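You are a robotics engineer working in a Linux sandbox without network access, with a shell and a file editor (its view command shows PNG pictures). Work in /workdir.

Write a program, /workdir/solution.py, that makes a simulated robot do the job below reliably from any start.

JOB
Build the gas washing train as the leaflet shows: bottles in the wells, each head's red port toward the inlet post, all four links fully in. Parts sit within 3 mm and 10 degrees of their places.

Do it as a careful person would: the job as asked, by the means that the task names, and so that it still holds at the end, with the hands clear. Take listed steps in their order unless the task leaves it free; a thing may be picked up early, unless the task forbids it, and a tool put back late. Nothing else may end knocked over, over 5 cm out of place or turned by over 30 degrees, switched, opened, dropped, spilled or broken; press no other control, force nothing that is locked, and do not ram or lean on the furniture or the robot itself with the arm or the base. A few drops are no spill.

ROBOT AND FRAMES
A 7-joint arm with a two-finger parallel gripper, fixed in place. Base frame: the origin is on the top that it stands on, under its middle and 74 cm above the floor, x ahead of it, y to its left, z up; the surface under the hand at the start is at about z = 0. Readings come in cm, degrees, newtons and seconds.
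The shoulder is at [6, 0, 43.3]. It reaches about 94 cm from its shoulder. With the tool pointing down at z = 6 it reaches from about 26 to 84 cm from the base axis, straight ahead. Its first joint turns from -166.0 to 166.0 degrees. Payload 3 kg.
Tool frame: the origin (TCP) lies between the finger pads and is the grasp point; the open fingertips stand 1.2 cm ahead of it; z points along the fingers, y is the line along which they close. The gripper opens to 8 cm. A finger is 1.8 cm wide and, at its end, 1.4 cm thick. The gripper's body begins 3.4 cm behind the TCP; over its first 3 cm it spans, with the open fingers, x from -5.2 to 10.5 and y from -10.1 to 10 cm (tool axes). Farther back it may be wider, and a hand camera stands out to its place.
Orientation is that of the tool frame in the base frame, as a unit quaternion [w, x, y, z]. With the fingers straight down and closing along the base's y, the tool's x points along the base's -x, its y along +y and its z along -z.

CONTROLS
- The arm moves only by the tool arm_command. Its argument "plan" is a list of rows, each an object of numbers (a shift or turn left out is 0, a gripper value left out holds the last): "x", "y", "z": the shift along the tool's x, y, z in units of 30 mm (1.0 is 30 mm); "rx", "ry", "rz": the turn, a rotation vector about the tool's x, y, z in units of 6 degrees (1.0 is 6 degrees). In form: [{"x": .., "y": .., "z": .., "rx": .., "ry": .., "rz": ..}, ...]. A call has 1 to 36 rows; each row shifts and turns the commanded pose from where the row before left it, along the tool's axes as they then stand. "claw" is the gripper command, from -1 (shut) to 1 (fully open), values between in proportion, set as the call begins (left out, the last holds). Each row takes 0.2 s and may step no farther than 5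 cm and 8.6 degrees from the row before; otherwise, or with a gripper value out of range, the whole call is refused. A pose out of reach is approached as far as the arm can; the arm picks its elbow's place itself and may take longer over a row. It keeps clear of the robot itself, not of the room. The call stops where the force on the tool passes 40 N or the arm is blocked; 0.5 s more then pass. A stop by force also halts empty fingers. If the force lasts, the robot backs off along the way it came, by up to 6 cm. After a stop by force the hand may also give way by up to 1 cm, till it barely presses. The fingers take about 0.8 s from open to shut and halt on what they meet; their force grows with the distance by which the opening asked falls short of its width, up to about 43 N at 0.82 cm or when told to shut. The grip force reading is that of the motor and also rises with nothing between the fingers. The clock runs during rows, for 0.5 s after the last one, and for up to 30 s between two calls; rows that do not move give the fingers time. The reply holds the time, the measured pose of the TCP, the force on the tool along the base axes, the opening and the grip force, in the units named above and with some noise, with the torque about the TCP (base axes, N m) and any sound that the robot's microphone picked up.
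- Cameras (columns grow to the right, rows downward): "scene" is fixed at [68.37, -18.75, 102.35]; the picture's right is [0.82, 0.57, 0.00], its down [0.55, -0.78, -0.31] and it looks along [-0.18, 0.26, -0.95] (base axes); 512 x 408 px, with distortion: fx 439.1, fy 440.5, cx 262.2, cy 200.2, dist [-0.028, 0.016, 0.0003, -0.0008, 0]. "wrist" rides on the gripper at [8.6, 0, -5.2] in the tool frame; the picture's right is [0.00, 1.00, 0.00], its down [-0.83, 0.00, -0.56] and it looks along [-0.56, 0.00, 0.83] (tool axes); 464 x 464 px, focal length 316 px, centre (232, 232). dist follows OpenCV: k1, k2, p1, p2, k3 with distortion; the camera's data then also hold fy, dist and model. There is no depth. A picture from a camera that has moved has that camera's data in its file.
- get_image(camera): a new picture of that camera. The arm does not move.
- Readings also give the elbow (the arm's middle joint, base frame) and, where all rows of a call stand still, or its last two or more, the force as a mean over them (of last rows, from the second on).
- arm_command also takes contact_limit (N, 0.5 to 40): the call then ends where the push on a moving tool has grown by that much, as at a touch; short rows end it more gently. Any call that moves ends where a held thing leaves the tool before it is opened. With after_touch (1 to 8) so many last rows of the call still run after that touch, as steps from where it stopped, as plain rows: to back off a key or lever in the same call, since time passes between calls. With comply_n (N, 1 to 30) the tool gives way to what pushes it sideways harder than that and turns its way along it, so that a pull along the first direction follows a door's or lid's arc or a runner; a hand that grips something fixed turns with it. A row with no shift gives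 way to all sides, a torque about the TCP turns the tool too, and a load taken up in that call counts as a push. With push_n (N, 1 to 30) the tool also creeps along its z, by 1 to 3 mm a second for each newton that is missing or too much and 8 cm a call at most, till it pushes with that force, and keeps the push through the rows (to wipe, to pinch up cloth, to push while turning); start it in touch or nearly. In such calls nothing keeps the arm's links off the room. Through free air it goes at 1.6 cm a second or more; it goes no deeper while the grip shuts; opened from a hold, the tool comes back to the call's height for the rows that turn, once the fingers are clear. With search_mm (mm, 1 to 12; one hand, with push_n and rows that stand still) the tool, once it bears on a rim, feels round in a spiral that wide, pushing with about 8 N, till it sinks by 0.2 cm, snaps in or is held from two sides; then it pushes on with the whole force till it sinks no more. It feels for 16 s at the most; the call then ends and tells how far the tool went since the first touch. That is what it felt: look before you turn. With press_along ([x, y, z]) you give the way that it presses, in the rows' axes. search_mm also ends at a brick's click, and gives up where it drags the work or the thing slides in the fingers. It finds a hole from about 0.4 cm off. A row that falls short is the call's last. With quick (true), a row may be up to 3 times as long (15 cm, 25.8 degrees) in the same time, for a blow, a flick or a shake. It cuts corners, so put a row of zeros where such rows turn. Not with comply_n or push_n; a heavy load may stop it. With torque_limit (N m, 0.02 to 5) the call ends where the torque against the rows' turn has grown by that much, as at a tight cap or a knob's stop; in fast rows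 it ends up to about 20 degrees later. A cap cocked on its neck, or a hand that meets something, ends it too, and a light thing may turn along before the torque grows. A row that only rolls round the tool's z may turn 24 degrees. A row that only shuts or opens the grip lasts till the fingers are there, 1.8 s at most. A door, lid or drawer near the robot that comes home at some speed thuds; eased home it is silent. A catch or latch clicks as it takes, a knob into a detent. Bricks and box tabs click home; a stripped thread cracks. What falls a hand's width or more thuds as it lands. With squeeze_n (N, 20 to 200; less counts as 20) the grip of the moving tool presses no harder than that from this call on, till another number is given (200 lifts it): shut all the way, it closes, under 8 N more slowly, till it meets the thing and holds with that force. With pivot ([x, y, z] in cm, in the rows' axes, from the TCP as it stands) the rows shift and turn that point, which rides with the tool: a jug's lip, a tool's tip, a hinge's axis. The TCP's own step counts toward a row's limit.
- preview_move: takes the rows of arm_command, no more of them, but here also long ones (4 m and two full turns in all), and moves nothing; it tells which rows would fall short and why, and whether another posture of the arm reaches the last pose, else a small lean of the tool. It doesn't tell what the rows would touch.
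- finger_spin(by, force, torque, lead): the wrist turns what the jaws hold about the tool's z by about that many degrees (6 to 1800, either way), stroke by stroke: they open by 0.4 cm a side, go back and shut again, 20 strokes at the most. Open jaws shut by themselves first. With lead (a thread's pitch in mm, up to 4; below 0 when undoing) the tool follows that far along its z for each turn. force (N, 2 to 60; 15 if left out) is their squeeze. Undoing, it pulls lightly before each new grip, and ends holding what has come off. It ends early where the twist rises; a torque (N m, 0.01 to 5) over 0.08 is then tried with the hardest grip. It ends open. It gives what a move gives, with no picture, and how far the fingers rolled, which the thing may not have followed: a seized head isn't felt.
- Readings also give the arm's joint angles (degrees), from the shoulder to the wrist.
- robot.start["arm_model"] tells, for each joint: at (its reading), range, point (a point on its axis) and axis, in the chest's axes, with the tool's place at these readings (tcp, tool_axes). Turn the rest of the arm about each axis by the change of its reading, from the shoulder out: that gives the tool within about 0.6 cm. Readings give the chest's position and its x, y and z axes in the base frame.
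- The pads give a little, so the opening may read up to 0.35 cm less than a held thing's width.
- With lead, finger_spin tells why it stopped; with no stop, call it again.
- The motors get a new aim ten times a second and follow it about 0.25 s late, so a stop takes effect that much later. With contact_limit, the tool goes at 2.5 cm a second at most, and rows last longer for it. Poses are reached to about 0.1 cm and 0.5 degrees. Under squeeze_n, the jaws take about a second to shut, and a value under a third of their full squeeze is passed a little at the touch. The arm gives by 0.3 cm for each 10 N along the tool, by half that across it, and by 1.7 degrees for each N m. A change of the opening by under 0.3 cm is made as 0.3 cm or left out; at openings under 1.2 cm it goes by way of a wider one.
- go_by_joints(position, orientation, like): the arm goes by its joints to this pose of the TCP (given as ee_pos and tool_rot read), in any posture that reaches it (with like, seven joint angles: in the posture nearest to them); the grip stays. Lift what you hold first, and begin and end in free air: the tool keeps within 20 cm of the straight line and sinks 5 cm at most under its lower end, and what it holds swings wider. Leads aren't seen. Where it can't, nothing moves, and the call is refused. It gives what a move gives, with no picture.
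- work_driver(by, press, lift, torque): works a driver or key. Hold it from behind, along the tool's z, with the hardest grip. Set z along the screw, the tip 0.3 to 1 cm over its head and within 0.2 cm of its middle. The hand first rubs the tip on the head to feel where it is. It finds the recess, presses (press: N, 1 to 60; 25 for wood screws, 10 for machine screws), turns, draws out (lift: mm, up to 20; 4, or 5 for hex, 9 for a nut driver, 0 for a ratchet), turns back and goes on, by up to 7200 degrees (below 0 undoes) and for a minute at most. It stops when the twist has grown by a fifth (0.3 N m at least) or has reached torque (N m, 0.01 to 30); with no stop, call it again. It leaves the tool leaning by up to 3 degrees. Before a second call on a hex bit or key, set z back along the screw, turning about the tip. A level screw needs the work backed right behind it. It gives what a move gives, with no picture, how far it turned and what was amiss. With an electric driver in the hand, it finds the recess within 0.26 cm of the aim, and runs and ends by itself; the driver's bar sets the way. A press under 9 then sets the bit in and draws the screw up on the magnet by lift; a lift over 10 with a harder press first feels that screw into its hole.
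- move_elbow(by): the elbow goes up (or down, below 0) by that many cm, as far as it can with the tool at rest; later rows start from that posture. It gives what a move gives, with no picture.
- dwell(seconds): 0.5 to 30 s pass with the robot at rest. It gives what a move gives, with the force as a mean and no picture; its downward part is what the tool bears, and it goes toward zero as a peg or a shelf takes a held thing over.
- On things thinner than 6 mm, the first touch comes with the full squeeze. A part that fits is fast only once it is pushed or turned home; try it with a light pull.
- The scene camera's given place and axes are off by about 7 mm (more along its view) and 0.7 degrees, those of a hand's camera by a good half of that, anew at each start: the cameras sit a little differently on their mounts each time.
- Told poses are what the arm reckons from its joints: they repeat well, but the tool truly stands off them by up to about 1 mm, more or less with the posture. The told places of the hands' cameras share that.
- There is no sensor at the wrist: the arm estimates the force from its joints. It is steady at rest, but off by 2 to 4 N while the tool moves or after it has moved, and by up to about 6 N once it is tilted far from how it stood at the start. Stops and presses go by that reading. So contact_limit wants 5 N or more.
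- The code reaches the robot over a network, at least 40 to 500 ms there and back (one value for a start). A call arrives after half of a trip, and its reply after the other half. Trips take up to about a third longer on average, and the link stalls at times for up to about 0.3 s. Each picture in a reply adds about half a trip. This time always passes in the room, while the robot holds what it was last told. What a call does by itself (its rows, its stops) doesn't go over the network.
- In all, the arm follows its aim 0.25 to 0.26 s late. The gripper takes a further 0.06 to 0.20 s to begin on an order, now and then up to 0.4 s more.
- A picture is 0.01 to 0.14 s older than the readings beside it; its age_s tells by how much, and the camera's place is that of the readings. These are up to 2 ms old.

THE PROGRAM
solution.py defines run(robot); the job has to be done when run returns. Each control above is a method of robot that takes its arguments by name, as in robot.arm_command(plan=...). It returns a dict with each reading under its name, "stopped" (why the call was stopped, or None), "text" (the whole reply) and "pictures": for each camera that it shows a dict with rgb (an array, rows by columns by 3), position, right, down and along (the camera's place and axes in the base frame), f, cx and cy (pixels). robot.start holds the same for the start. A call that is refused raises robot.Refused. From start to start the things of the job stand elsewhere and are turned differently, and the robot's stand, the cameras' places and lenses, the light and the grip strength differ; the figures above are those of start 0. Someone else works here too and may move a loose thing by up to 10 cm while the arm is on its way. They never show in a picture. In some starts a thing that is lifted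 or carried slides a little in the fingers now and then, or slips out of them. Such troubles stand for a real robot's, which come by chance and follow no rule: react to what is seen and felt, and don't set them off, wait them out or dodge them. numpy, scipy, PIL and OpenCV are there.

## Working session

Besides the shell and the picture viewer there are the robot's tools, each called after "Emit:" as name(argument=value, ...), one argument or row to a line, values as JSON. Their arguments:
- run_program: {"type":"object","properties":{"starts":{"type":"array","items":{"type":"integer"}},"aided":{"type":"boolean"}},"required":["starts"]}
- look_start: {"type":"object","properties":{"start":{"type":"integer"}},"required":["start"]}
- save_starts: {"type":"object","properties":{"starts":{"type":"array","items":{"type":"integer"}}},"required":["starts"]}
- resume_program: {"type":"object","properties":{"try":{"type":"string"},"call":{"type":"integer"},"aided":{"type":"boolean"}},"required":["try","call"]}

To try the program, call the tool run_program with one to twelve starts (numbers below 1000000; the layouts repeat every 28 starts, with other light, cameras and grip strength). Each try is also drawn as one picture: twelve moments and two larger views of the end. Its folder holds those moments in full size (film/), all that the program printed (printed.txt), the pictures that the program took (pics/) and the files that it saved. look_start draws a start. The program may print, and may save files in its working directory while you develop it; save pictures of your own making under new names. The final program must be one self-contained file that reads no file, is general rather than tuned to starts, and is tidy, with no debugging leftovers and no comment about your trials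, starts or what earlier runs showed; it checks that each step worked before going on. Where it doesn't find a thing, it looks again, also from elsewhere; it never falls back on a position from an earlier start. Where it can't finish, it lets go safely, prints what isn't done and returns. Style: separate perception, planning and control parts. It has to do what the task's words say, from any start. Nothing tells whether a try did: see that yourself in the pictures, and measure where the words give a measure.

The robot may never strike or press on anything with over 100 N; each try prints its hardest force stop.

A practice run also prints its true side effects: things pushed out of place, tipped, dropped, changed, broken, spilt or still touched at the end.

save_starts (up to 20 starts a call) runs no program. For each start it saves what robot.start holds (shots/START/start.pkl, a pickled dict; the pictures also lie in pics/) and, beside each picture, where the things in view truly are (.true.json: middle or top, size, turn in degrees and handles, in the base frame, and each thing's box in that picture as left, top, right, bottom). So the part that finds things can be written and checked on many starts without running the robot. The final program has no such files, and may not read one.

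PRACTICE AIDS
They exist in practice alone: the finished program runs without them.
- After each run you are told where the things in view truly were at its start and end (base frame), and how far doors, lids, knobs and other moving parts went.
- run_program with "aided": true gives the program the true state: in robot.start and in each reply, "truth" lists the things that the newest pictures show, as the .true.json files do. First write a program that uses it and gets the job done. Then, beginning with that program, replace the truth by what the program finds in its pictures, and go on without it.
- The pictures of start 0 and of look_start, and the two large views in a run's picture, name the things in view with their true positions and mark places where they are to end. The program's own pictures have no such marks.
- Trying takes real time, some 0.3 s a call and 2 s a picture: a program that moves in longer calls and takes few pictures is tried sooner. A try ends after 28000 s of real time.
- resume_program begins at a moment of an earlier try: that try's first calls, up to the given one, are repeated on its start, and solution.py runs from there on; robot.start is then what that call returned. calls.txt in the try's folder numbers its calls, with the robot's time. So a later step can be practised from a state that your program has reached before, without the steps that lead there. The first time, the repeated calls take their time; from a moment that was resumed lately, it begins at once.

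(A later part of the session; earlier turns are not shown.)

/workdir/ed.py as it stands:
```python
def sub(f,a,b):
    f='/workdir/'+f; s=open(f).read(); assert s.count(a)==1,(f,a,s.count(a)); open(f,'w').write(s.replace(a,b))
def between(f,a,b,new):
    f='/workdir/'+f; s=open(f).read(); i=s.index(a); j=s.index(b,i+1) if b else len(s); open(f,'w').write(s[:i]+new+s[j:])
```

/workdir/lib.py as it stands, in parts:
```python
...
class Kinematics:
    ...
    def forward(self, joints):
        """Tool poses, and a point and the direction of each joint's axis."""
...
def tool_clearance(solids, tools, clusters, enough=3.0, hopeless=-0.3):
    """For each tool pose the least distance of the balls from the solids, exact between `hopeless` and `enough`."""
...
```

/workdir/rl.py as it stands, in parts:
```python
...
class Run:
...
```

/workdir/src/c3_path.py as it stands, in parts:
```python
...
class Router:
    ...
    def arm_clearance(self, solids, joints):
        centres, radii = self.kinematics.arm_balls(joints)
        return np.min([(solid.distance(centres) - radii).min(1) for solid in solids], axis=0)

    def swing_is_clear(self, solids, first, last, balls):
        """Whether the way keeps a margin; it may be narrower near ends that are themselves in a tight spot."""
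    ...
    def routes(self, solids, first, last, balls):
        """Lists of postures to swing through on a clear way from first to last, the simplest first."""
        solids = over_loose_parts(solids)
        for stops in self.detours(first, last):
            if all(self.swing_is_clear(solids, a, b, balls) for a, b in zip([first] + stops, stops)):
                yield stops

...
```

```bash
cd /workdir && cat src/b3_parts.py
```

```text
# How far a fit lets a part be off: along three axes in cm, and about them in degrees.
FREE, LEVEL, SLIDING = (1, 1, 1, 20, 20, 20), (1, 1, 0, 0, 0, 20), (1, 1, 0, 0, 0, 0)
SNUG, HELD, SLIPPED = (0.3, 0.3, 0.3, 2, 2, 5), (0.02, 0.02, 0.1, 0, 0, 0), (0.05, 0.02, 0.3, 0, 5, 0)


def grip_outline(view, frame):
    """The edges of a link's blue grip that form its outline in a view."""
    eye, core = carry(inverse(frame), view.eye) - GRIP_Z * UP, GRIP_HALF - GRIP_ROUNDING
    curves = []
    for along, (a, b) in enumerate(((1, 2), (2, 0), (0, 1))):
        for side_a, side_b in itertools.product((-1, 1), repeat=2):
            if (side_a * eye[a] > core[a]) != (side_b * eye[b] > core[b]):
                points, tangents = np.zeros((5, 3)), np.tile(np.eye(3)[along], (5, 1))
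                points[:, along] = np.linspace(-0.95, 0.95, 5) * core[along]
                points[:, a], points[:, b] = side_a * core[a], side_b * core[b]
                out = unit(np.cross(tangents, eye - points))
                out *= np.sign((out * points).sum(1, keepdims=True))
                curves.append((points + GRIP_ROUNDING * out + GRIP_Z * UP, tangents, out))
    return joined(curves)


def tube_root(view, frame):
    """Where the tube enters the end of a link's grip that faces the camera."""
    end = np.sign(carry(inverse(frame), view.eye)[0]) * GRIP_HALF[0]
    spokes = circle(1.0, 24)[:, ::-1]
    points = spokes * LEG_RADIUS + (end, 0, GRIP_Z)
    sight = unit(carry(inverse(frame), view.eye) - points)
    plain = ((sight * spokes).sum(1) > 0.25) & (np.abs(sight[:, 0]) > 0.4)
    return points[plain], np.cross([1, 0, 0], spokes)[plain], spokes[plain]


def leg_lines(view, frame):
    """The middle lines of a link's legs."""
    points = np.array([(x, 0, z) for x in (-LEG_X, LEG_X) for z in np.linspace(0.4, LEG_LENGTH - 0.3, 4)])
    return points, np.tile(UP, (len(points), 1)), unit(np.cross(UP, carry(inverse(frame), view.eye) - points))


def band_line(view, frame, edge=0):
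    """The middle line of a bottle's blue band, or its lower (-1) or upper (1) edge.

    These are its near side, and its far side as seen through the mouth.
    """
    points, tangents, spokes = ring(BAND_RADIUS, (0, 0, BAND_Z + edge * BAND_WIDTH / 2), 36)
    sight = unit(carry(inverse(frame), view.eye) - points)
    facing = (sight * spokes).sum(1)
    plain = (facing > 0.22) | ((facing < -0.3) & (sight[:, 2] > 0.4))
    return points[plain], tangents[plain], np.tile(UP * (edge or 1), (plain.sum(), 1))


def end_edge(view, frame, radius, z, end, x=0.0):
    """The stretch of a cylinder's lower (end = -1) or upper (1) edge that belongs to its outline."""
    points, tangents, spokes = ring(radius, (x, 0, z), 20)
    sight = unit(carry(inverse(frame), view.eye) - points)
    outer = (sight * spokes).sum(1) * np.sign(sight[:, 2] * end) < -0.4
    return points[outer], tangents[outer], spokes[outer]


def side_outline(kind, view, frame):
    """The outline of a part's round pieces, as seen from the side."""
    if kind == "bottle":
        return joined([flanks(view, frame, BOTTLE_RADIUS, np.linspace(0.6, BAND_Z - 1.2, 7)),
                       end_edge(view, frame, BOTTLE_RADIUS, 0, -1), end_edge(view, frame, BOTTLE_RADIUS, BOTTLE_HEIGHT, 1)])
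    if kind == "link":
        return joined([end_edge(view, frame, LEG_RADIUS - 0.04, 0, -1, x) for x in (-LEG_X, LEG_X)])
    return joined([flanks(view, frame, HEAD_RADIUS, np.linspace(-1.7, -0.3, 4)),
                   end_edge(view, frame, PLUG_RADIUS - 0.05, -PLUG_END, -1),
                   flanks(view, frame, TUBE_RADIUS, np.linspace(0.4 - HEAD_LENGTH, -5, 6), -PORT_OFFSET),
                   end_edge(view, frame, TUBE_RADIUS, -HEAD_LENGTH, -1, -PORT_OFFSET)])


def port_outline(view, frame, x, red, reach, solids):
    """The red ring round a port, or the edge of a plain port."""
    if red:
        return trace_outline(view, view.red_edge, frame, ring(RED_RADIUS, (x, 0, 0), 20), reach, "fall", 0.03, solids)
    return trace_outline(view, view.light, frame, ring(PORT_RADIUS, (x, 0, 0), 14), reach, "rise", 0.04, solids)


def side_on(view, frame, least):
    """Whether a view looks across the frame's z axis, by at least that angle."""
    return least < angle_between(view.eye - frame[:3, 3], frame[:3, 2]) < 180 - least


def part_outlines(kind, view, frame, reach, solids):
    """What a view shows of a part: the outline of its coloured mark first, then its other lines."""
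    scale = view.scale(Part(kind, frame).mark)
    reach, close = max(2.0, reach * scale), scale > 24

    def trace(image, curve, pattern, least, hiding=()):
        return trace_outline(view, image, frame, curve, reach, pattern, least, [*solids, *hiding])

    if kind == "link":
        grip = part_solids(kind, frame)[-1:]
        outlines = [trace(view.blue_edge, grip_outline(view, frame), "fall", 0.025)]
        if close:
            outlines += [trace(view.blue_edge, tube_root(view, frame), "rise", 0.025),
                         trace(view.light, side_outline(kind, view, frame), "step", 0.012, part_solids(kind, frame))]
        elif side_on(view, frame, 25):
            outlines.append(trace(view.busy, leg_lines(view, frame), 2 * LEG_RADIUS * scale + 1, 0.12, grip))
    elif kind == "bottle":
        lean = np.sin(np.radians(angle_between(view.eye - carry(frame, BAND_Z * UP), frame[:3, 2])))
        if BAND_WIDTH * scale * lean > 7:
            outlines = [trace(view.blue_edge, joined([band_line(view, frame, edge) for edge in (-1, 1)]), "fall", 0.01)]
        else:
            outlines = [trace(view.blue_edge, band_line(view, frame), 0.8 * BAND_WIDTH * scale * lean, 0.012)]
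        if side_on(view, frame, 15 if close else 30):
            outlines.append(trace(view.light, side_outline(kind, view, frame), "step", 0.012))
    else:
        outlines = [trace_outline(view, view.light, frame, top_rim(view, frame, (0, 0, 0)), reach, "fall", 0.04, solids)]
        if angle_between(view.eye - frame[:3, 3], frame[:3, 2]) < 78:
            outlines = [port_outline(view, frame, x, x < 0, reach, solids) for x in (-PORT_OFFSET, PORT_OFFSET)] + outlines
        if close:
            outlines.append(trace(view.light, side_outline(kind, view, frame), "step", 0.012, part_solids(kind, frame)[:1]))
    return outlines


def fit_part(kind, views, frame, solids, freedom=FREE, reaches=(0.5, 0.25, 0.12), pivot=None):
    """Fits a part's pose to the views. Returns it with its agreement."""
    mark = Part(kind, frame).mark
    views = [v for v in views if v.covers(v.project(mark))]

    def tracer(guess, reach):
        return [o for view in views for o in part_outlines(kind, view, guess, reach, solids)]

    frame = fit_pose(frame, tracer, reaches, freedom, pose(mark) if pivot is None else pivot)
    return frame, agreement(kind, views, frame, solids)


def agreement(kind, views, frame, solids):
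    """The shares of a part's mark and of its other lines that the views show where they belong."""
    close, sought = np.zeros(2), np.zeros(2)
    for view in views:
        allowed = 0.7 + 0.04 * view.scale(Part(kind, frame).mark)
        for index, outline in enumerate(part_outlines(kind, view, frame, 0.25, solids)):
            close[min(index, 1)] += (np.abs(outline.misfit(frame)) < allowed).sum()
            sought[min(index, 1)] += outline.sought
    return close / (sought + 4)


def directions(count):
    """Unit vectors spread evenly over the sphere."""
    z = np.linspace(1, -1, count)
    around = np.arange(count) * np.pi * (3 - np.sqrt(5))
    return np.c_[np.sqrt(1 - z * z) * np.cos(around), np.sqrt(1 - z * z) * np.sin(around), z]


def unrest(kind, frames, solids):
    """How far a part would stick in the solids or float above them, for each frame."""
    points = np.concatenate([s.surface(2.2) for s in part_solids(kind, np.eye(4))])
    placed = points @ frames[:, :3, :3].transpose(0, 2, 1) + frames[:, None, :3, 3]
    upright = frames[:, 2, 2] > 0.95
    gaps = [s.distance(placed).min(1) for s in solids]
    return np.abs(np.min([np.where(upright & s.holed, np.maximum(g, 0), g) for s, g in zip(solids, gaps)], axis=0))


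def leaders(frames, scores, count, apart):
    """The best frames whose z axes are that many degrees apart."""
    kept = []
    for frame in frames[np.argsort(-scores)[:200]]:
        if len(kept) < count and all(angle_between(frame[:3, 2], other[:3, 2]) > apart for other in kept):
            kept.append(frame)
    return kept


def guess_link(views, spot, solids):
    """Likely poses of a link whose grip shows as the spot."""
    point = locate_grip(views, spot, solids) if spot.thickness > 0.28 * spot.length else None
    if point is None:
        return []
    views = [v for v in views if v.sees(point, solids)]
    spins = np.array([turn("z", yaw) @ shift(z=-GRIP_Z) for yaw in range(0, 180, 15)])
    frames = (np.array([frame_along(point, z) for z in directions(260)])[:, None] @ spins).reshape(-1, 4, 4)
    frames = frames[unrest("link", frames, [s for s in solids if s.distance(point) < 6]) < 0.7]
    if not len(frames):
        return []
    corners = np.array(list(itertools.product((-0.9, 0.9), repeat=3))) * GRIP_HALF + GRIP_Z * UP
    tube = [(x, 0, z) for x in (-LEG_X, LEG_X) for z in (0.3, 1.1, 1.9, 2.7, 3.3)]
    blue = [v.blue_mask for v in views]
    metal = [cv2.GaussianBlur(v.busy * (1 - spread(b, 1.0)), (0, 0), 0.2 * v.scale(point)) for v, b in zip(views, blue)]
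    return leaders(frames, evidence(views, blue, frames, corners) + evidence(views, metal, frames, tube), 4, 35)


def guess_bottle(views, spot, solids):
    """Likely poses of a bottle, standing or lying, whose band shows as the spot."""
    guesses = []
    for level in (BOARD_TOP + BAND_Z, BOARD_TOP + BOTTLE_RADIUS + 0.8):
        point = spot.at_height(level)
        near = [v for v in views if v.sees(point, solids)]
        if not near or not 1.2 < spot.length * np.linalg.norm(point - spot.view.eye) < 5.5:
            continue
        if level > BAND_Z:
            centres = [spot.at_height(floor + BAND_Z) for floor in (0, BOARD_TOP, WELL_FLOOR)]
            steps, axes = np.arange(-1.8, 1.81, 0.2), [np.eye(4)]
        else:
            centres = [spot.at_height(z + 0.8) - 0.8 * UP for z in BOTTLE_RADIUS + np.arange(0, 2.6, 0.5)]
            steps = np.arange(-1.2, 1.21, 0.3)
            axes = [turn("z", yaw) @ turn("y", lean) for yaw in range(0, 180, 15) for lean in (72, 90, 108)]
        places = np.array([pose(centre + (x, y, 0)) for centre in centres for x in steps for y in steps])
        frames = (places[:, None] @ np.array(axes)).reshape(-1, 4, 4)
        bands = [spread(v.blue_mask - cv2.morphologyEx(v.blue_mask, cv2.MORPH_OPEN, disc(0.45 * v.scale(point))), 1.0)
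                 for v in near]
        best = frames[evidence(near, bands, frames, circle(BOTTLE_RADIUS, 14)).argmax()]
        if level > BAND_Z:
            guesses.append(best @ shift(z=-BAND_Z))
            continue
        for flip, lean in itertools.product((0, 180), (72, 90)):
            guess = pose(best[:3, 3]) @ turn("z", heading(best[:3, 2]) + flip) @ turn("y", lean) @ shift(z=-BAND_Z)
            guesses += [guess] if guess[2, 3] > 0.3 else []
    return guesses


@dataclass
class Spot:
    """A blue patch in a view; its length and thickness are angles in radians."""
    view: View
    ray: np.ndarray
    length: float
    thickness: float

    def at_height(self, z):
        return self.view.eye + np.multiply.outer((z - self.view.eye[2]) / min(self.ray[2], -0.05), self.ray)

    def belongs_to(self, part):
        """Whether it is a part's blue mark, or that mark mirrored in a link's legs."""
        points, allowed = part.mark[None], {"link": 1.6, "bottle": 2.0, "head": 0.0}[part.kind]
        if part.kind == "link" and self.thickness * np.linalg.norm(part.mark - self.view.eye) < 2.5 * LEG_RADIUS:
            points = np.r_[points, carry(part.pose, [(x, 0, z) for x in (-LEG_X, LEG_X) for z in (0.8, 2.6)])]
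        return np.linalg.norm(np.cross(points - self.view.eye, self.ray), axis=1).min() < allowed

    def is_print(self, leaflet):
        sheet = inverse(leaflet @ turn("x", LEAFLET_SLOPE))
        eye, ray = carry(sheet, self.view.eye), sheet[:3, :3] @ self.ray
        depth = -eye[2] / min(ray[2], -0.01)
        x, y, _ = eye + depth * ray
        known = np.linalg.norm(np.subtract(LEAFLET_PRINTS, (x, y)), axis=1).min() < 1.3
        return abs(x) < LEAFLET_WIDTH / 2 and 0 < y < LEAFLET_LENGTH and (known or self.length * depth < 2.1)


def blue_spots(view):
    """The blue patches in a view."""
    mask = ((view.blue_mask > 0.25) & (view.hidden == 0)).astype(np.uint8)
    inside, spots = cv2.distanceTransform(mask, cv2.DIST_L2, 3), []
    count, labels, boxes, _ = cv2.connectedComponentsWithStats(mask)
    for label in range(1, count):
        if boxes[label, cv2.CC_STAT_AREA] >= 14:
            pixels = np.argwhere(labels == label)[:, ::-1]
            middle, sides, _ = cv2.minAreaRect(pixels.astype(np.float32))
            sizes = np.array([max(sides), 2 * inside[pixels[:, 1], pixels[:, 0]].max() - 1]) / view.focal[0]
            spots.append(Spot(view, view.ray(middle), *sizes))
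    return spots


def locate_grip(views, spot, solids):
    """Where along a spot's ray the other views show a link's grip as well, or None."""
    points = spot.at_height(np.arange(0.5, TRAIN_TOP + 5, 0.15))
    ranges = np.linalg.norm(points - spot.view.eye, axis=1)
    fitting = (np.abs(spot.thickness * ranges - 1.6) < 0.9) & (np.min([s.distance(points) for s in solids], 0) > 0.35)
    fitting &= np.min([s.distance(points) for s in solids], 0) < 5
    points, score = points[fitting], np.zeros(fitting.sum())
    for view in views if len(points) else ():
        if angle_between(view.eye - points[0], -spot.ray) > 7:
            blue = cv2.GaussianBlur(view.blue_mask, (0, 0), 0.45 * view.scale(points[0]))
            score += (sample(blue, view.project(points)) - 0.3) * view.sees(points, solids)
    return points[score.argmax()] if len(points) and score.max() > 0.2 else None


def best_fit(kind, views, guesses, solids):
    """The part that the views bear out best, starting from each guess, or None."""
    best, best_score = None, 0.75
    for guess in guesses:
        frame, (mark, lines) = fit_part(kind, views, guess, solids)
        score = mark + 0.5 * lines - 0.5 * max(0, unrest(kind, frame[None], solids)[0] - 0.3)
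        if score > best_score:
            best, best_score = Part(kind, frame), score
    return best


def strange_spots(view, scene):
    """The blue patches in a view that neither the known parts nor the leaflet account for."""
    spots = [spot for spot in blue_spots(view) if not any(spot.belongs_to(part) for part in scene.parts)]
    return [spot for spot in spots if scene.leaflet is None or not spot.is_print(scene.leaflet)]


def find_blue_parts(views, scene):
    """The links and bottles that the views show besides the scene's parts, and the spots left unexplained."""
    spots = sorted((s for v in views for s in strange_spots(v, scene)), key=lambda s: -s.length * s.thickness)
    solids, known = scene.screens(), list(scene.parts)
    for kind, guess in (("link", guess_link), ("bottle", guess_bottle)):
        for spot in spots:
            if not any(spot.belongs_to(part) for part in known):
                part = best_fit(kind, views, guess(views, spot, solids), solids)
                if part and all(np.linalg.norm(part.mark - other.mark) > 1.2 for other in known):
                    known.append(part)
    return known[len(scene.parts):], [s for s in spots if not any(s.belongs_to(part) for part in known)]


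def find_head(views, site, solids):
    """The pose of a head that stands upright at about the site, or None."""
    views = [v for v in views if v.sees(site[:3, 3], solids)]
    if not views:
        return None
    steps = np.arange(-1.3, 1.31, 0.1)
    frames = frames_around(pose(site[:3, 3]), steps, steps, [0])
    red = frames[evidence(views, [v.red_mask for v in views], frames, circle(RED_RADIUS - 0.12, 10)).argmax()]
    yaw = heading(site[:3, 3] - red[:3, 3])
    fits = [fit_part("head", views, red @ turn("z", yaw + aside) @ shift(x=PORT_OFFSET), solids, LEVEL, (0.25, 0.12))
            for aside in (0, -18, 18)]
    frame, (mark, lines) = max(fits, key=lambda fit: fit[1].sum())
    return frame if mark > 0.4 and lines > 0.15 else None


def in_sight(part, view, solids):
    """Whether a view has most of a part's mark in it."""
    radius = {"bottle": BAND_RADIUS, "head": PORT_OFFSET + RED_RADIUS, "link": GRIP_HALF[0]}[part.kind]
    points = part.mark + circle(radius, 12) @ part.pose[:3, :3].T
    return view.sees(points, solids).mean() > 0.55


def find_again(part, view, solids):
    """The pose of a part that a view shows at about its known place, or None."""
    if part.kind == "head" and part.upright:
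        return find_head([view], part.pose, solids)
    frame, (mark, _) = fit_part(part.kind, [view], part.pose, solids, LEVEL)
    return frame if mark > 0.3 else None


def resting_poses(part, level):
    """The part's pose made exact for each way it can rest on something level; level is the table's height."""
    frame, poses = part.pose, []
    if part.tilt < 14:
        floors = {"bottle": (0, BOARD_TOP, WELL_FLOOR), "link": (0, BOARD_TOP, TRAIN_TOP - PORT_DEPTH),
                  "head": (RACK_TOP + HEAD_HEIGHT, TRAIN_TOP)}[part.kind]
        poses = [shift(*part.mark[:2], level + z) @ turn("z", heading(frame[:3, 0])) for z in floors]
    elif abs(part.tilt - 90) < 14 and (part.kind == "bottle" or part.kind == "link" and abs(frame[2, 1]) > 0.99):
        height, back = (BOTTLE_RADIUS, BAND_Z) if part.kind == "bottle" else (GRIP_HALF[1], GRIP_Z)
        flat = turn("z", heading(frame[:3, 2])) @ turn("y", 90) @ turn("z", -90 * np.sign(frame[2, 1] or 1))
        poses = [shift(*part.mark[:2], level + z + height) @ flat @ shift(z=-back) for z in (0, BOARD_TOP)]
    return [p for p in poses if abs(Part(part.kind, p).mark[2] - part.mark[2]) < 0.3]


def settle(part, views, scene):
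    """Refits a part, knowing that it rests on something level, if the views allow for that."""
    solids = scene.screens(without=[part])
    free = agreement(part.kind, views, part.pose, solids)
    part.level = False
    for guess in resting_poses(part, scene.kit[2, 3]):
        frame, shares = fit_part(part.kind, views, guess, solids, LEVEL, (0.2, 0.12))
        if part.upright or (shares.sum() > free.sum() - 0.15 and unrest(part.kind, frame[None], solids)[0] < 0.15):
            part.pose, part.level = frame, True
    if part.kind == "bottle" and not part.upright:
        part.pose = frame_along(part.pose[:3, 3], part.pose[:3, 2])


def fit_held(kind, view, frame):
    """The pose of a part that the fingers took at the frame, or None. It may have slid or swung between the pads."""
    view = view.without_fingers()
    across = view.tool[:3, 1]
    level = unit(np.cross(across, UP))
    pivot = pose(view.tool[:3, 3], np.c_[level, across, np.cross(level, across)])
    best, shares = fit_part(kind, [view], frame, [], HELD, pivot=pivot)
    if shares[0] > 0.66:
        return best
    best_score = shares.sum() + 0.12
    for slide, lean in itertools.product((0, 0.4, 0.8, 1.2), (0, -7, 7, -15, 15, -25, 25)):
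        guess = pivot @ shift(z=-slide) @ turn("y", lean) @ inverse(pivot) @ frame
        other, agreed = fit_part(kind, [view], guess, [], SLIPPED, pivot=pivot)
        if agreed.sum() > best_score and agreed[0] > shares[0]:
            best, best_score = other, agreed.sum()
    return best if agreement(kind, [view], best, [])[0] > 0.4 else None


def locate_ring(views, point, trace):
    """Where a ring near the point really is, or None. trace(view, frame, reach) finds its outline."""
    def tracer(frame, reach):
        return [trace(view, frame, max(2.0, reach * view.scale(point))) for view in views]

    frame = fit_pose(pose(point), tracer, (0.3, 0.2, 0.1), SLIDING, pose(point))
    close = sum((np.abs(o.misfit(frame)) < 1.2).sum() for o in tracer(frame, 0.15))
    return frame[:3, 3] if close >= 8 * len(views) else None


def locate_port(views, point, red, solids):
    return locate_ring(views, point, lambda view, frame, reach: port_outline(view, frame, 0, red, reach, solids))


def locate_well(views, point, solids):
    return locate_ring(views, point, lambda view, frame, reach: trace_outline(
        view, view.light, frame, ring(WELL_RADIUS, count=32), reach, "step", 0.025, solids))


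def is_gone(part, view, solids):
    """Whether a view looks right at the place of a link's grip or a bottle's band and shows no blue."""
    if part.kind == "link":
        points = part.mark + circle(0.3, 6)
    elif part.kind == "bottle" and side_on(view, part.pose @ shift(z=BAND_Z), 22):
        points = carry(part.pose, band_line(view, part.pose)[0])
    else:
        return False
    if len(points) < 6 or not view.sees(points, solids).all():
        return False
    return sample(spread(view.blue_mask, 1.0), view.project(points)).mean() < 0.08
```

```bash
cd /workdir && cat src/b1_view.py src/b2_fit.py
```

```text
# ======================================================================================
# Perception
# ======================================================================================


def camera_pose(picture):
    axes = Rotation.from_matrix(np.c_[picture["right"], picture["down"], picture["along"]])
    return pose(picture["position"], axes.as_matrix())


class View:
    """A picture, its camera, and the colour channels that the searches use."""

    def __init__(self, picture, told=None):
        self.told = camera_pose(picture) if told is None else told
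        self.correct(np.zeros(6))
        self.focal = np.array([picture["f"], picture.get("fy", picture["f"])])
        self.centre = np.array([picture["cx"], picture["cy"]])
        self.distortion = picture.get("dist")
        rgb = cv2.GaussianBlur(np.asarray(picture["rgb"], np.float32), (0, 0), 0.6)
        self.size = np.array(rgb.shape[1::-1])
        bright = rgb[rgb.mean(2) > np.percentile(rgb.mean(2), 70)]
        tint = np.median(bright / bright.mean(1, keepdims=True), axis=0)
        red, green, blue = cv2.split(rgb / tint.astype(np.float32))
        self.grey = np.log((red + green + blue) / 3 + 12)
        self.light = (red + green + blue) / 3 / np.median(bright)
        self.blue_mask = np.clip(6 * (blue - np.maximum(red, green)) / (blue + 25) - 0.4, 0, 1)
        self.red_mask = np.clip(6 * (red - np.maximum(green, blue)) / (red + 25) - 0.5, 0, 1)
        self.blue_edge = (blue - (red + green) / 2) / np.median(bright)
        self.red_edge = (red - (green + blue) / 2) / np.median(bright)
        self.busy = np.clip(np.hypot(*np.gradient(self.grey)), 0, 0.08) / 0.08
        self.hidden = np.zeros(self.grey.shape, np.uint8)

    def correct(self, error):
        """Applies the camera's error on its mount: a shift and a turn in its own axes."""
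        self.pose = self.told @ nudge(error)
        self.eye = self.pose[:3, 3]

    def project(self, points, camera=None):
        camera = self.pose if camera is None else camera
        local = (np.asarray(points, float) - camera[:3, 3]) @ camera[:3, :3]
        flat = local[..., :2] / np.maximum(local[..., 2:], 0.5)
        if self.distortion is not None:
            k1, k2, p1, p2, k3 = self.distortion
            x, y = np.clip(flat[..., 0], -1.2, 1.2), np.clip(flat[..., 1], -1.2, 1.2)
            r = x * x + y * y
            gain = 1 + r * (k1 + r * (k2 + r * k3))
            flat = np.stack([x * gain + 2 * p1 * x * y + p2 * (r + 2 * x * x),
                             y * gain + p1 * (r + 2 * y * y) + 2 * p2 * x * y], -1)
        return np.where(local[..., 2:] > 0.5, flat * self.focal + self.centre, -1000.0)

    def ray(self, pixels):
        flat = (np.asarray(pixels, float) - self.centre) / self.focal
        return unit(np.concatenate([flat, np.ones(flat.shape[:-1] + (1,))], -1) @ self.pose[:3, :3].T)

    def scale(self, point):
        """Pixels per cm at a point."""
        return self.focal[0] / max((point - self.eye) @ self.pose[:3, 2], 1.0)

    def covers(self, pixels):
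        return ((pixels > 2) & (pixels < self.size - 3)).all(-1)

    def shows(self, pixels):
        inside = self.covers(pixels)
        index = np.where(inside[..., None], np.rint(pixels), 0).astype(int)
        return inside & (self.hidden[index[..., 1], index[..., 0]] == 0)

    def sees(self, points, solids):
        """Which points are in the picture with nothing in front of them."""
        result = self.shows(self.project(points))
        for solid in solids:
            result &= ~solid.hides(self.eye, points)
        return result

    def without_fingers(self):
        """The view for what lies between the fingers, which they can't hide."""
        view = copy.copy(self)
        view.hidden = np.zeros_like(self.hidden)
        return view

    def hide(self, points):
        """Marks the convex outline of the points as hidden."""
        cv2.fillConvexPoly(self.hidden, cv2.convexHull(np.rint(self.project(points)).astype(np.int32)), 1)


class HandCamera:
    """Turns pictures from the hand's camera into views that agree with the arm's readings."""

    def __init__(self, picture, tool):
        self.mount = inverse(tool) @ camera_pose(picture)
        self.error = None

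    def view(self, picture, position, opening):
        tool = pose(position, camera_pose(picture)[:3, :3] @ self.mount[:3, :3].T)
        view = View(picture, tool @ self.mount)
        view.tool, slack = tool, 0.5
        if self.error is not None:
            view.correct(self.error)
            slack = 0.1
        for side, (near, far) in itertools.product((-1, 1), ((0, 4), (4, 8))):
            profile = ((-slack, 1.2), (1.4 + slack, 1.2), (-slack, -0.7), (1.5 + slack, -0.7),
                       (0.5 - slack, -0.6), (2.0 + slack, -0.6), (0.8 - slack, -3.4), (2.8 + slack, -2.3))[near:far]
            view.hide(carry(tool, [(x, side * (opening / 2 + y), z + slack)
                                   for x in (-0.95 - slack, 0.95 + slack) for y, z in profile]))
        return view


def disc(radius):
    return cv2.getStructuringElement(cv2.MORPH_ELLIPSE, (2 * int(np.ceil(radius)) + 1,) * 2)


def sample(image, pixels):
    return map_coordinates(image, [pixels[..., 1], pixels[..., 0]], order=1, mode="nearest")


def evidence(views, images, frames, points):
    """For each frame, the mean of the images at its points, summed over the views."""
    placed = np.asarray(points, float) @ frames[:, :3, :3].transpose(0, 2, 1) + frames[:, None, :3, 3]
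    total = np.zeros(len(frames))
    for view, image in zip(views, images):
        pixels = view.project(placed)
        total += (sample(image, pixels) * view.shows(pixels)).mean(1)
    return total


def frames_around(frame, xs, ys, yaws):
    shifts = np.array([shift(x, y) for x in xs for y in ys])
    return (frame @ shifts[:, None] @ np.array([turn("z", yaw) for yaw in yaws])).reshape(-1, 4, 4)


def spread(image, pixels):
    """The image's bright spots, widened for a coarse search."""
    return cv2.GaussianBlur(cv2.dilate(image, np.ones((3, 3))), (0, 0), pixels)


def find_leaflet(views, kit):
    """The leaflet's frame from the blue links printed on it, or None."""
    prints = carry(turn("x", LEAFLET_SLOPE), np.c_[LEAFLET_PRINTS, np.zeros(len(LEAFLET_PRINTS))])
    frame = kit @ shift(3, 20)
    views = [v for v in views if v.shows(v.project(carry(frame, prints))).any()]
    for extent, step, blur in (((20, 12, 30), (0.7, 0.6, 2.5), 3.0), ((1.2, 1, 4), (0.15, 0.1, 0.5), 1.5)):
        frames = frames_around(frame, *(np.arange(-e, e + 0.01, s) for e, s in zip(extent, step)))
        score = evidence(views, [spread(v.blue_mask, blur) for v in views], frames, prints)
        frame = frames[score.argmax()]
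    return frame if score.max() > 0.8 else None


def map_from_above(view, image, xs, ys, z):
    """The image as it would look on the level plane at height z, and where that is in view."""
    grid = np.stack(np.broadcast_arrays(xs[None, :], ys[:, None], z), -1)
    pixels = view.project(grid)
    return sample(image, pixels).astype(np.float32), view.shows(pixels)


def find_kit(views):
    """The kit's frame to a cm or two: a dark board with a light strip and a row of red ports."""
    cell = 0.5
    xs, ys = np.arange(-30, 125, cell), np.arange(-110, 110, cell)
    contrast, ports, seen = (np.zeros((len(ys), len(xs)), np.float32) for _ in range(3))
    for view in views:
        grey, visible = map_from_above(view, view.grey, xs, ys, 1.5)
        red, red_visible = map_from_above(view, 0.15 * view.red_mask, xs, ys, RACK_TOP + HEAD_HEIGHT)
        contrast += np.clip(grey - cv2.GaussianBlur(grey, (0, 0), 3 / cell), -0.15, 0.15) * visible
        ports += cv2.GaussianBlur(cv2.dilate(red * red_visible, np.ones((3, 3))), (0, 0), 0.6 / cell)
        seen += visible
    contrast, ports = contrast / np.maximum(seen, 1), ports / np.maximum(seen, 1)
    v, u = np.mgrid[-80:81, -80:81] * cell
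    best = (-np.inf, None)
    for yaw in range(0, 360, 2):
        x, y = (np.stack([u, v], -1) @ turn("z", yaw)[:2, :2]).transpose(2, 0, 1)
        outside = np.maximum(np.abs(x - BOARD_MIDDLE[0]) - BOARD_HALF[0], np.abs(y - BOARD_MIDDLE[1]) - BOARD_HALF[1])
        off_strip = np.maximum(np.abs(x) - STRIP_HALF[0], np.abs(y - STRIP_Y) - STRIP_HALF[1])
        dots = sum(np.hypot(x - RACK_X + 0.8, y - rack_y) < 0.6 for rack_y in RACK_Y) * 1.0
        shape = sum(sign * zone / zone.sum() for sign, zone in (
            (1, np.abs(outside - 1) < 0.8), (-1, np.abs(outside + 1) < 0.8),
            (1, off_strip < 0), (-1, np.abs(off_strip - 1.2) < 0.8)))
        score = (cv2.filter2D(contrast, -1, shape.astype(np.float32), borderType=cv2.BORDER_CONSTANT)
                 + cv2.filter2D(ports, -1, (dots / dots.sum()).astype(np.float32), borderType=cv2.BORDER_CONSTANT))
        _, value, _, (column, row) = cv2.minMaxLoc(score)
        if value > best[0]:
            best = (value, shift(xs[column], ys[row]) @ turn("z", yaw))
    return best


@dataclass
class Outline:
    """Points of a model's outline, and where a picture shows that outline."""
    view: View
    points: np.ndarray
    normals: np.ndarray
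    pixels: np.ndarray
    sought: int

    def misfit(self, frame, camera=None):
        return ((self.view.project(carry(frame, self.points), camera) - self.pixels) * self.normals).sum(1)


def outline_normals(view, frame, points, tangents, outward):
    """The pixels of model points, and the outline's outward normals in the picture."""
    pixels = view.project(carry(frame, points))
    along = unit(view.project(carry(frame, points + 0.01 * tangents)) - pixels)
    normals = np.c_[along[:, 1], -along[:, 0]]
    side = ((view.project(carry(frame, points + 0.01 * outward)) - pixels) * normals).sum(1)
    return pixels, normals * np.where(side < 0, -1, 1)[:, None]


def trace_outline(view, image, frame, curve, reach, pattern, least, solids=()):
    """Searches across a curve (points, tangents, outward) for a pattern in the image.

    The pattern is "rise" or "fall" (going outward), "step" (either), or a stripe's width in pixels.
    """
    shown = view.sees(carry(frame, curve[0]), solids)
    points = curve[0][shown]
    pixels, normals = outline_normals(view, frame, *(column[shown] for column in curve))
    if isinstance(pattern, str):
        kernel = np.array([-0.5, -0.5, 0, 0.5, 0.5]) * (-1 if pattern == "fall" else 1)
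    else:
        inner, outer = 2 * int(max(pattern, 2)) + 1, 4 + int(pattern / 3)
        kernel = np.r_[np.full(outer, -0.5 / outer), np.full(inner, 1 / inner), np.full(outer, -0.5 / outer)]
    steps, rim = int(2 * reach), len(kernel) // 2
    offsets = np.arange(-steps - rim, steps + rim + 1) / 2
    profile = sample(image, pixels[:, None] + normals[:, None] * offsets[None, :, None])
    response, offsets = correlate1d(profile, kernel, axis=1)[:, rim:-rim], offsets[rim:-rim]
    if pattern == "step":
        response = np.abs(response)
    best = (response * (1 - 0.4 * (offsets / reach) ** 2)).argmax(1).clip(1, len(offsets) - 2)
    before, peak, after = (response[np.arange(len(best)), best + i] for i in (-1, 0, 1))
    fine = offsets[best] + 0.5 * np.clip((after - before) / np.maximum(4 * peak - 2 * (before + after), 1e-6), -1, 1)
    found = peak > least
    return Outline(view, points[found], normals[found], (pixels + normals * fine[:, None])[found], len(points))


def ring(radius, centre=(0, 0, 0), count=24):
    spokes = circle(1.0, count)
    return spokes * radius + centre, np.cross(UP, spokes), spokes


def joined(curves):
    return tuple(np.concatenate(column) for column in zip(*curves))


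def flanks(view, frame, radius, heights, x=0.0):
    """The two straight sides of the outline of a cylinder along the frame's z."""
    eye = (carry(inverse(frame), view.eye) - [x, 0, 0]) * [1, 1, 0]
    cosine = min(radius / max(np.linalg.norm(eye), 1e-6), 1.0)
    curves = []
    for side in (-1, 1):
        out = unit(eye) * cosine + side * np.cross(UP, unit(eye)) * np.sqrt(1 - cosine ** 2)
        points = np.outer(heights, UP) + out * radius + [x, 0, 0]
        curves.append((points, np.tile(UP, (len(points), 1)), np.tile(out, (len(points), 1))))
    return joined(curves)


def fit_pose(frame, tracer, reaches, freedom, pivot):
    """Fits a frame to the outlines that tracer(frame, reach) finds, for each reach in turn.

    freedom: how far the frame is expected to be off along and about the axes of the frame `pivot`.
    """
    back, freedom = inverse(pivot) @ frame, np.asarray(freedom, float)
    free, values = np.flatnonzero(freedom), np.zeros(6)

    def placed(x):
        values[free] = x
        return pivot @ nudge(values) @ back

    def misfit(x):
        candidate = placed(x)
        return np.concatenate([o.misfit(candidate) for o in outlines] + [x / freedom[free]])

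    x, outlines = np.zeros(len(free)), []
    for reach in reaches:
        outlines = tracer(frame, reach)
        if sum(len(o.points) for o in outlines) < 8:
            break
        for _ in range(3):
            errors = misfit(x)
            slopes = np.array([(misfit(x + step) - errors) / step.sum() for step in np.diag(freedom[free] * 1e-3)]).T
            weights = 1 / np.sqrt(1 + (errors / max(0.7, reach / 3)) ** 2)
            weights[-len(free):] = 1
            x = x - np.linalg.lstsq(slopes * weights[:, None], errors * weights, rcond=None)[0]
        frame = placed(x)
    return frame


def kit_outlines(view, kit, reach):
    """The strip's holes, the wells and the inlet post's top in a picture."""
    holes = joined([ring(STRIP_HOLE_RADIUS, (x, STRIP_Y, STRIP_TOP), 12) for x in STRIP_HOLES])
    wells = joined([ring(WELL_RADIUS, (x, 0, BLOCK_TOP), 16) for x in WELL_X])
    return [trace_outline(view, view.light, kit, holes, reach, "rise", 0.08),
            trace_outline(view, view.light, kit, wells, reach, "step", 0.025),
            trace_outline(view, view.light, kit, top_rim(view, kit, (POST_X, 0, TRAIN_TOP)), reach, "fall", 0.08)]


def top_rim(view, frame, centre):
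    """The far half of a head's top edge, which stands out against what lies behind it."""
    points, tangents, spokes = ring(HEAD_RADIUS - 0.02, centre - 0.04 * UP, 36)
    far = (unit(carry(inverse(frame), view.eye) - points) * spokes).sum(1) < 0
    return points[far], tangents[far], spokes[far]


def match_strip(view, kit):
    """The kit's frame as this picture alone puts the strip's holes, or None if it shows too few."""
    holes = np.array([(x, STRIP_Y, STRIP_TOP) for x in STRIP_HOLES])
    holes = holes[view.shows(view.project(carry(kit, holes)))]
    if len(holes) < 4:
        return None
    steps = np.arange(-1.4, 1.41, 0.1)
    frames = [kit @ shift(x, y + STRIP_Y) @ turn("z", yaw) @ shift(y=-STRIP_Y)
              for x in steps for y in steps for yaw in np.arange(-2, 2.1, 0.5)]
    probe = holes[:, None] + np.r_[[[0, 0, 0]], circle(0.65, 6)]
    grey = sample(view.grey, view.project(np.array([carry(frame, probe) for frame in frames])))
    depth = np.clip(grey[..., 1:].min(-1) - grey[..., 0], 0, 1.2).sum(1)
    return frames[depth.argmax()] if depth.max() > 1.5 else None


def calibrate(views, kit):
    """Fits the kit's frame and the error of the hand camera's mount together, to pictures from many sides."""
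    holes = np.array([(x, STRIP_Y, STRIP_TOP) for x in STRIP_HOLES])
    outlines = []
    for view in views:
        matched = match_strip(view, kit)
        if matched is not None:
            pixels = view.project(carry(matched, holes))
            shown = view.shows(pixels)
            outlines += [Outline(view, holes[shown], np.tile(n, (shown.sum(), 1)), pixels[shown], 0) for n in np.eye(2)]
    if len(outlines) < 6:
        return None, None

    def misfit(x):
        frame, mount = kit @ nudge(x[6:]), nudge(x[:6])
        expected = x / [0.5, 0.5, 0.5, 0.5, 0.5, 0.5, 2, 2, 0.03, 0.01, 0.01, 2]
        return np.concatenate([o.misfit(frame, o.view.told @ mount) for o in outlines] + [expected])

    x = np.zeros(12)
    for reach in (0, 4, 2.5, 2):
        if reach:
            outlines = [o for view in views for o in kit_outlines(view, kit @ nudge(x[6:]), reach)]
        x = least_squares(misfit, x, loss="cauchy", f_scale=0.6 if reach else 3.0).x
        for view in views:
            view.correct(x[:6])
    return kit @ nudge(x[6:] * [1, 1, 1, 0, 0, 1]), x[:6]
```

```bash
cd /workdir && cat rl.py lg.sh slides.py ed.py; cat t2.py | head -50; ls runs | tail -40 | tr '\n' ' '; df -h . | tail -1
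```

```text
from draw import *
import glob
class Run:
    def __init__(s,name):
        s.dir=sorted(glob.glob(f'/workdir/runs/{name}*'),key=len)[0] if not name.startswith('/') else name
        s.L=L=pickle.load(open(s.dir+'/log.pkl','rb')); s.cam=HandCamera.__new__(HandCamera); s.cam.mount=L['mount']; s.cam.error=L['error']
        s.K=Kinematics(L['start']); s.R=Router(s.K)
    def v(s,i):
        p,pos,w,t=s.L['views'][i]; v=s.cam.view(p,pos,w); v.rgb=p['rgb']; v.truth=t; v.index=i; return v
    def scene(s,i):
        k,l,P,j=pickle.loads(s.L['scenes'][i]); sc=Scene(); sc.kit,sc.leaflet=k,l; sc.parts=[Part(*p) for p in P]; return sc,j
def show(ims,cols=2,scale=1.0): mont(ims,'v/a.png',cols,scale,None)
#!/bin/bash
# short log: lg.sh run [from] [count]
grep -E "MOVE|TROUBLE|left the tool|STOCK|FEEL|NONE|home False|Error|blocked|passe|END" runs/$1/dev.txt | cut -c1-${W:-150} | tail -n +${2:-1} | head -${3:-40}
import re,sys,glob,numpy as np
for pat in sys.argv[1:]:
  for f in sorted(glob.glob(f'runs/{pat}*/dev.txt')):
    mv=''
    for l in open(f):
        if ' MOVE ' in l: mv=' '.join(l.split()[3:5])+(' PINCH' if 'PINCH' in l else '')+' '+(re.search(r'w\d.\d lean \S+',l) or [''])[0]
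        if 'left the tool' in l: print(f[5:-8],mv,'LEFT',l.split()[:2])
        m=re.search(r'held (v\d+) \[(.*?)\] d \[(.*?)\] rot \[(.*?)\] ERR\[(.*?)\] tt(\d+)',l)
        if 'NONE' in l and 'held' in l: print(f[5:-8],mv,l.strip())
        if m:
            sh,d,r,e=[np.array(m.group(i).split(),float) for i in (2,3,4,5)]
            if np.abs(d).max()>0.2 or np.abs(r).max()>2 or np.abs(e).max()>0.25 or int(m.group(6))%90 not in (0,1,2,88,89): print(f[5:-8],mv,m.group(1),sh,'d',d,'r',r[1],'E',e,'tt',m.group(6))
def sub(f,a,b):
    f='/workdir/'+f; s=open(f).read(); assert s.count(a)==1,(f,a,s.count(a)); open(f,'w').write(s.replace(a,b))
def between(f,a,b,new):
    f='/workdir/'+f; s=open(f).read(); i=s.index(a); j=s.index(b,i+1) if b else len(s); open(f,'w').write(s[:i]+new+s[j:])
from rl import *
MID={'link':2.25,'bottle':4.3,'head':-4.5}; NM={'link':'tube link','bottle':'gas washing bottle','head':'bottle head'}
def err(v,kind,frame):
    c=carry(frame,[0,0,MID[kind]]); t=min([t for t in v.truth if t['name']==NM[kind]],key=lambda t:np.linalg.norm(c-t['centre']))
    return (c-t['centre'])@v.tool[:3,:3],t['tilt']
if __name__=='__main__':
  import sys
  for name in sys.argv[1:]:
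    r=Run(name)
    for e,i,kind,f0,f1 in r.L['events']:
        if e=='held':
            v=r.v(i); f=fit_held(kind,v,f0)
            if f is None: print(i,kind,'NONE'); continue
            m=inverse(v.tool)@f@inverse(f0)@v.tool; E,tt=err(v,kind,f)
            print(i,kind[0],agreement(kind,[v.without_fingers()],f,[]),'d',m[:3,3][[0,2]],'%.1f'%Rotation.from_matrix(m[:3,:3]).as_rotvec(degrees=True)[1],'err',E,'t%.0f/%d'%(Part(kind,f).tilt,tt))
008_start20 008_start23 008_start24 008_start6 008_start7 008_start9 009_start1 010_start22 011_start3 011_start4 012_start4 013_start4 014_start4 015_start0 015_start10 015_start12 015_start14 015_start15 015_start16 015_start18 015_start19 015_start2 015_start21 015_start5 015_start8 016_start10 017_start12 017_start25 017_start27 017_start3 018_start0 018_start10 018_start14 018_start8 019_start10 019_start14 019_start5 019_start6 019_start7 019_start8 /dev/vda        252G  4.4G   77G   6% /
```

```bash
cd /workdir && python3 - <<'E'
from ed import *
between('src/c3_path.py','    def swing_is_clear','    def raised','''    def is_clear(self, solids, stops, balls):
        """Whether swings through the postures keep a margin; it may be narrower near an end that is in a tight spot."""
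        joints = np.concatenate([np.linspace(a, b, int(np.abs(b - a).max() / 1.5) + 3) for a, b in zip(stops, stops[1:])])
        travel = np.r_[0, np.abs(np.diff(joints, axis=0)).max(1).cumsum()]

        def keeps(room, margin, slack, gain):
            ramp = np.minimum(room[0] + gain * travel, room[-1] + gain * (travel[-1] - travel)) - slack
            return bool((room >= np.minimum(margin, ramp)).all())

        return (keeps(self.arm_clearance(solids, joints), 0.6, 0.8, 0.03)
                and keeps(tool_clearance(solids, self.kinematics.forward(joints)[0], balls), 1.6, 0.15, 0.06))

''')
E
sed -n 1,12p ed.py; sed -n 28,50p src/c3_path.py
```

```text
def sub(f,a,b):
    f='/workdir/'+f; s=open(f).read(); assert s.count(a)==1,(f,a,s.count(a)); open(f,'w').write(s.replace(a,b))
def between(f,a,b,new):
    f='/workdir/'+f; s=open(f).read(); i=s.index(a); j=s.index(b,i+1) if b else len(s); open(f,'w').write(s[:i]+new+s[j:])
        return np.min([(solid.distance(centres) - radii).min(1) for solid in solids], axis=0)

    def is_clear(self, solids, stops, balls):
        """Whether swings through the postures keep a margin; it may be narrower near an end that is in a tight spot."""
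        joints = np.concatenate([np.linspace(a, b, int(np.abs(b - a).max() / 1.5) + 3) for a, b in zip(stops, stops[1:])])
        travel = np.r_[0, np.abs(np.diff(joints, axis=0)).max(1).cumsum()]

        def keeps(room, margin, slack, gain):
            ramp = np.minimum(room[0] + gain * travel, room[-1] + gain * (travel[-1] - travel)) - slack
            return bool((room >= np.minimum(margin, ramp)).all())

        return (keeps(self.arm_clearance(solids, joints), 0.6, 0.8, 0.03)
                and keeps(tool_clearance(solids, self.kinematics.forward(joints)[0], balls), 1.6, 0.15, 0.06))

    def raised(self, joints, height, share=0.0):
        """A posture with the tool turned as before, at least that high, and by a share nearer to easy reach."""
        tool = self.kinematics.forward(joints)[0][0]
        for pull in share * (np.linalg.norm(tool[:2, 3]) - 52) + np.array([0, 4, -6, 10, -14]):
            target = moved(tool, UP * max(height - tool[2, 3], 3) - pull * outward(tool))
            result, reached = self.kinematics.follow(target[None], joints[None], 40)
            if reached[0]:
                return result[0]
        return joints
```

```bash
cd /workdir && export OMP_NUM_THREADS=1 && python3 - <<'E'
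from ed import *
sub('src/c3_path.py','''            if all(self.swing_is_clear(solids, a, b, balls) for a, b in zip([first] + stops, stops)):
''','''            if self.is_clear(solids, [first] + stops, balls):
''')
from rl import *
r=Run('019_start7')
for q in ([0,-10,0,115,0,65,0],[0,0,0,140,0,40,0],[0,0,0,130,0,50,0],[0,5,0,130,0,45,0],[0,-5,0,135,0,50,0]):
    T=r.K.forward(np.array(q,float))[0][0]; print(q,T[:3,3].round(),T[:3,2].round(2))
E
grep -n "swing_is_clear" src/*.py *.py | grep -v "^lib\|^solution"; ./lg.sh 019_start7 1 60
```

```text
[0, -10, 0, 115, 0, 65, 0] [60.  0. 55.] [ 0.17  0.   -0.98]
[0, 0, 0, 140, 0, 40, 0] [54.  0. 30.] [ 0.  0. -1.]
[0, 0, 0, 130, 0, 50, 0] [58.  0. 36.] [ 0.  0. -1.]
[0, 5, 0, 130, 0, 45, 0] [59.  0. 32.] [ 0.  0. -1.]
[0, -5, 0, 135, 0, 50, 0] [55.  0. 36.] [ 0.  0. -1.]
t17.py:9:        print(r.R.swing_is_clear(sol,a,b,balls),r.R.arm_clearance(sol,J).round(1),tool_clearance(sol,r.K.forward(J)[0],balls).round(1))
  73.6 #47 STOCK 19 views; missing []
  73.6 #47 MOVE 0 link (-3.49 -8.81 1.00 t0.0 y-41.0) PARK (-18.00 6.00 1.00 t0.0 y180.0)  w1.3 lean 0/0 cost 0.8 1.5 cpu 10
 117.6 #68 MOVE 1 bottle (-26.74 -8.46 1.00 t0.0 y38.0) SEAT (0.00 0.00 2.20 t0.0 y60.0)  w3.2 lean 0/0 cost 2.2 0.5 cpu 4
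 159.3 #94 MOVE 2 bottle (-32.23 -14.76 1.60 t90.4 y-1.1) PARK (-27.50 -11.80 2.60 t90.0 y0.0) PINCH w3.2 lean 10/10 cost 3.2 5.8 cpu 5
 187.5 #107   stop: the force on the tool passed its limit at 40 N (the readings are from after the stop); the F [2.2, -3.1, -4.1] w 3.12
 187.5 #107 TROUBLE a move was stopped: the force on the tool passed its limit at 40 N (the readings are from after the stop); the commanded pose is n
 188.8 #108   stop: stopped in row 2: the force on the tool passed its limit at 41 N (the readings are from af F [1.9, -1.1, -3.6] w 3.12
 189.9 #109   stop: stopped in row 3: the force on the tool passed its limit at 47 N (the readings are from af F [1.6, 0.3, -1.1] w 3.12
 191.0 #110   stop: stopped in row 3: the force on the tool passed its limit at 66 N (the readings are from af F [0.4, 0.8, -0.5] w 3.12
 192.2 #111   stop: stopped in row 3: the force on the tool passed its limit at 67 N (the readings are from af F [0.9, -3.3, -1.6] w 3.12
 193.3 #112   stop: stopped in row 3: the force on the tool passed its limit at 40 N (the readings are from af F [1.3, 0.6, 1.6] w 3.12
 224.3 #134 STOCK 36 views; missing []
 231.2 #140 STOCK 39 views; missing []
 231.2 #140 MOVE 3 bottle (-23.68 -6.25 2.60 t90.5 y-123.2) PARK (-27.50 -11.80 2.60 t90.0 y180.0) PINCH w3.2 lean 17/16 cost 1.2 5.1 cpu 4
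 275.8 #165 STOCK 46 views; missing []
 275.8 #165 MOVE 4 bottle (-27.57 -11.75 2.55 t89.7 y90.1) SEAT (5.60 -0.00 2.20 t0.0 y-45.0)  w3.2 lean 32/58 cost 3.4 1.2 cpu 0
 307.8 #189 MOVE 5 bottle (-25.71 10.35 1.00 t0.0 y32.5) SEAT (11.20 -0.00 2.20 t0.0 y135.0)  w3.2 lean 0/0 cost 0.7 0.2 cpu 0
 336.4 #211 MOVE 6 bottle (-21.13 -14.99 1.00 t0.0 y50.7) SEAT (-5.60 0.00 2.20 t0.0 y30.0)  w3.2 lean 0/0 cost 0.7 0.6 cpu 1
 365.5 #232 MOVE 7 head (23.49 0.09 11.40 t0.0 y12.7) SEAT (11.20 -0.00 12.80 t0.0 y0.0)  w3.4 lean 0/0 cost 2.3 0.7 cpu 0
 392.9 #253 MOVE 8 head (23.49 -6.11 11.40 t0.0 y-41.2) SEAT (5.60 -0.00 12.80 t0.0 y0.0)  w3.4 lean 0/0 cost 2.0 0.7 cpu 0
 420.6 #275 MOVE 9 head (23.49 6.31 11.40 t0.0 y-23.4) SEAT (0.00 0.00 12.80 t0.0 y0.0)  w3.4 lean 12/12 cost 3.0 0.7 cpu 0
 448.6 #297 MOVE 10 head (23.49 -12.31 11.40 t0.0 y23.9) SEAT (-5.60 0.00 12.80 t0.0 y0.0)  w3.4 lean 0/0 cost 2.1 0.8 cpu 0
 478.4 #319 MOVE 11 link (-27.63 4.24 1.00 t0.0 y-25.3) SEAT (8.40 -0.00 11.60 t0.0 y0.0)  w1.3 lean 0/0 cost 0.8 0.2 cpu 0
 504.3 #340 MOVE 12 link (-18.11 6.02 1.00 t0.0 y-179.1) SEAT (2.80 -0.00 11.60 t0.0 y0.0)  w1.3 lean 0/0 cost 0.2 0.1 cpu 0
 526.8 #359 MOVE 13 link (9.30 -12.40 1.00 t0.0 y72.9) SEAT (-2.80 -0.00 11.60 t0.0 y0.0)  w1.3 lean 0/0 cost 0.3 0.3 cpu 0
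 552.7 #380 MOVE 14 link (-11.98 -16.82 1.58 t102.3 y9.3) PARK (-22.65 -9.01 1.64 t90.0 y30.0) PINCH w4.4 lean 12/0 cost 1.5 1.0 cpu 9
 605.3 #405 STOCK 103 views; missing []
 605.3 #405 MOVE 15 link (-22.66 -9.09 1.71 t91.4 y31.7) PARK (-21.50 -12.20 1.64 t90.0 y0.0) PINCH w4.4 lean 2/3 cost 1.8 0.9 cpu 9
 654.0 #429 STOCK 110 views; missing []
 654.0 #429 MOVE 16 link (-21.46 -12.16 1.64 t90.0 y-179.5) PARK (-18.00 -7.50 1.00 t0.0 y0.0)  w4.4 lean 36/54 cost 0.7 1.9 cpu 3
 689.2 #450 MOVE 17 link (-17.93 -7.53 1.00 t0.0 y-0.8) SEAT (-8.40 -0.00 11.60 t0.0 y0.0)  w1.3 lean 0/0 cost 0.6 0.1 cpu 0
 722.1 #478 END cpu 72
```

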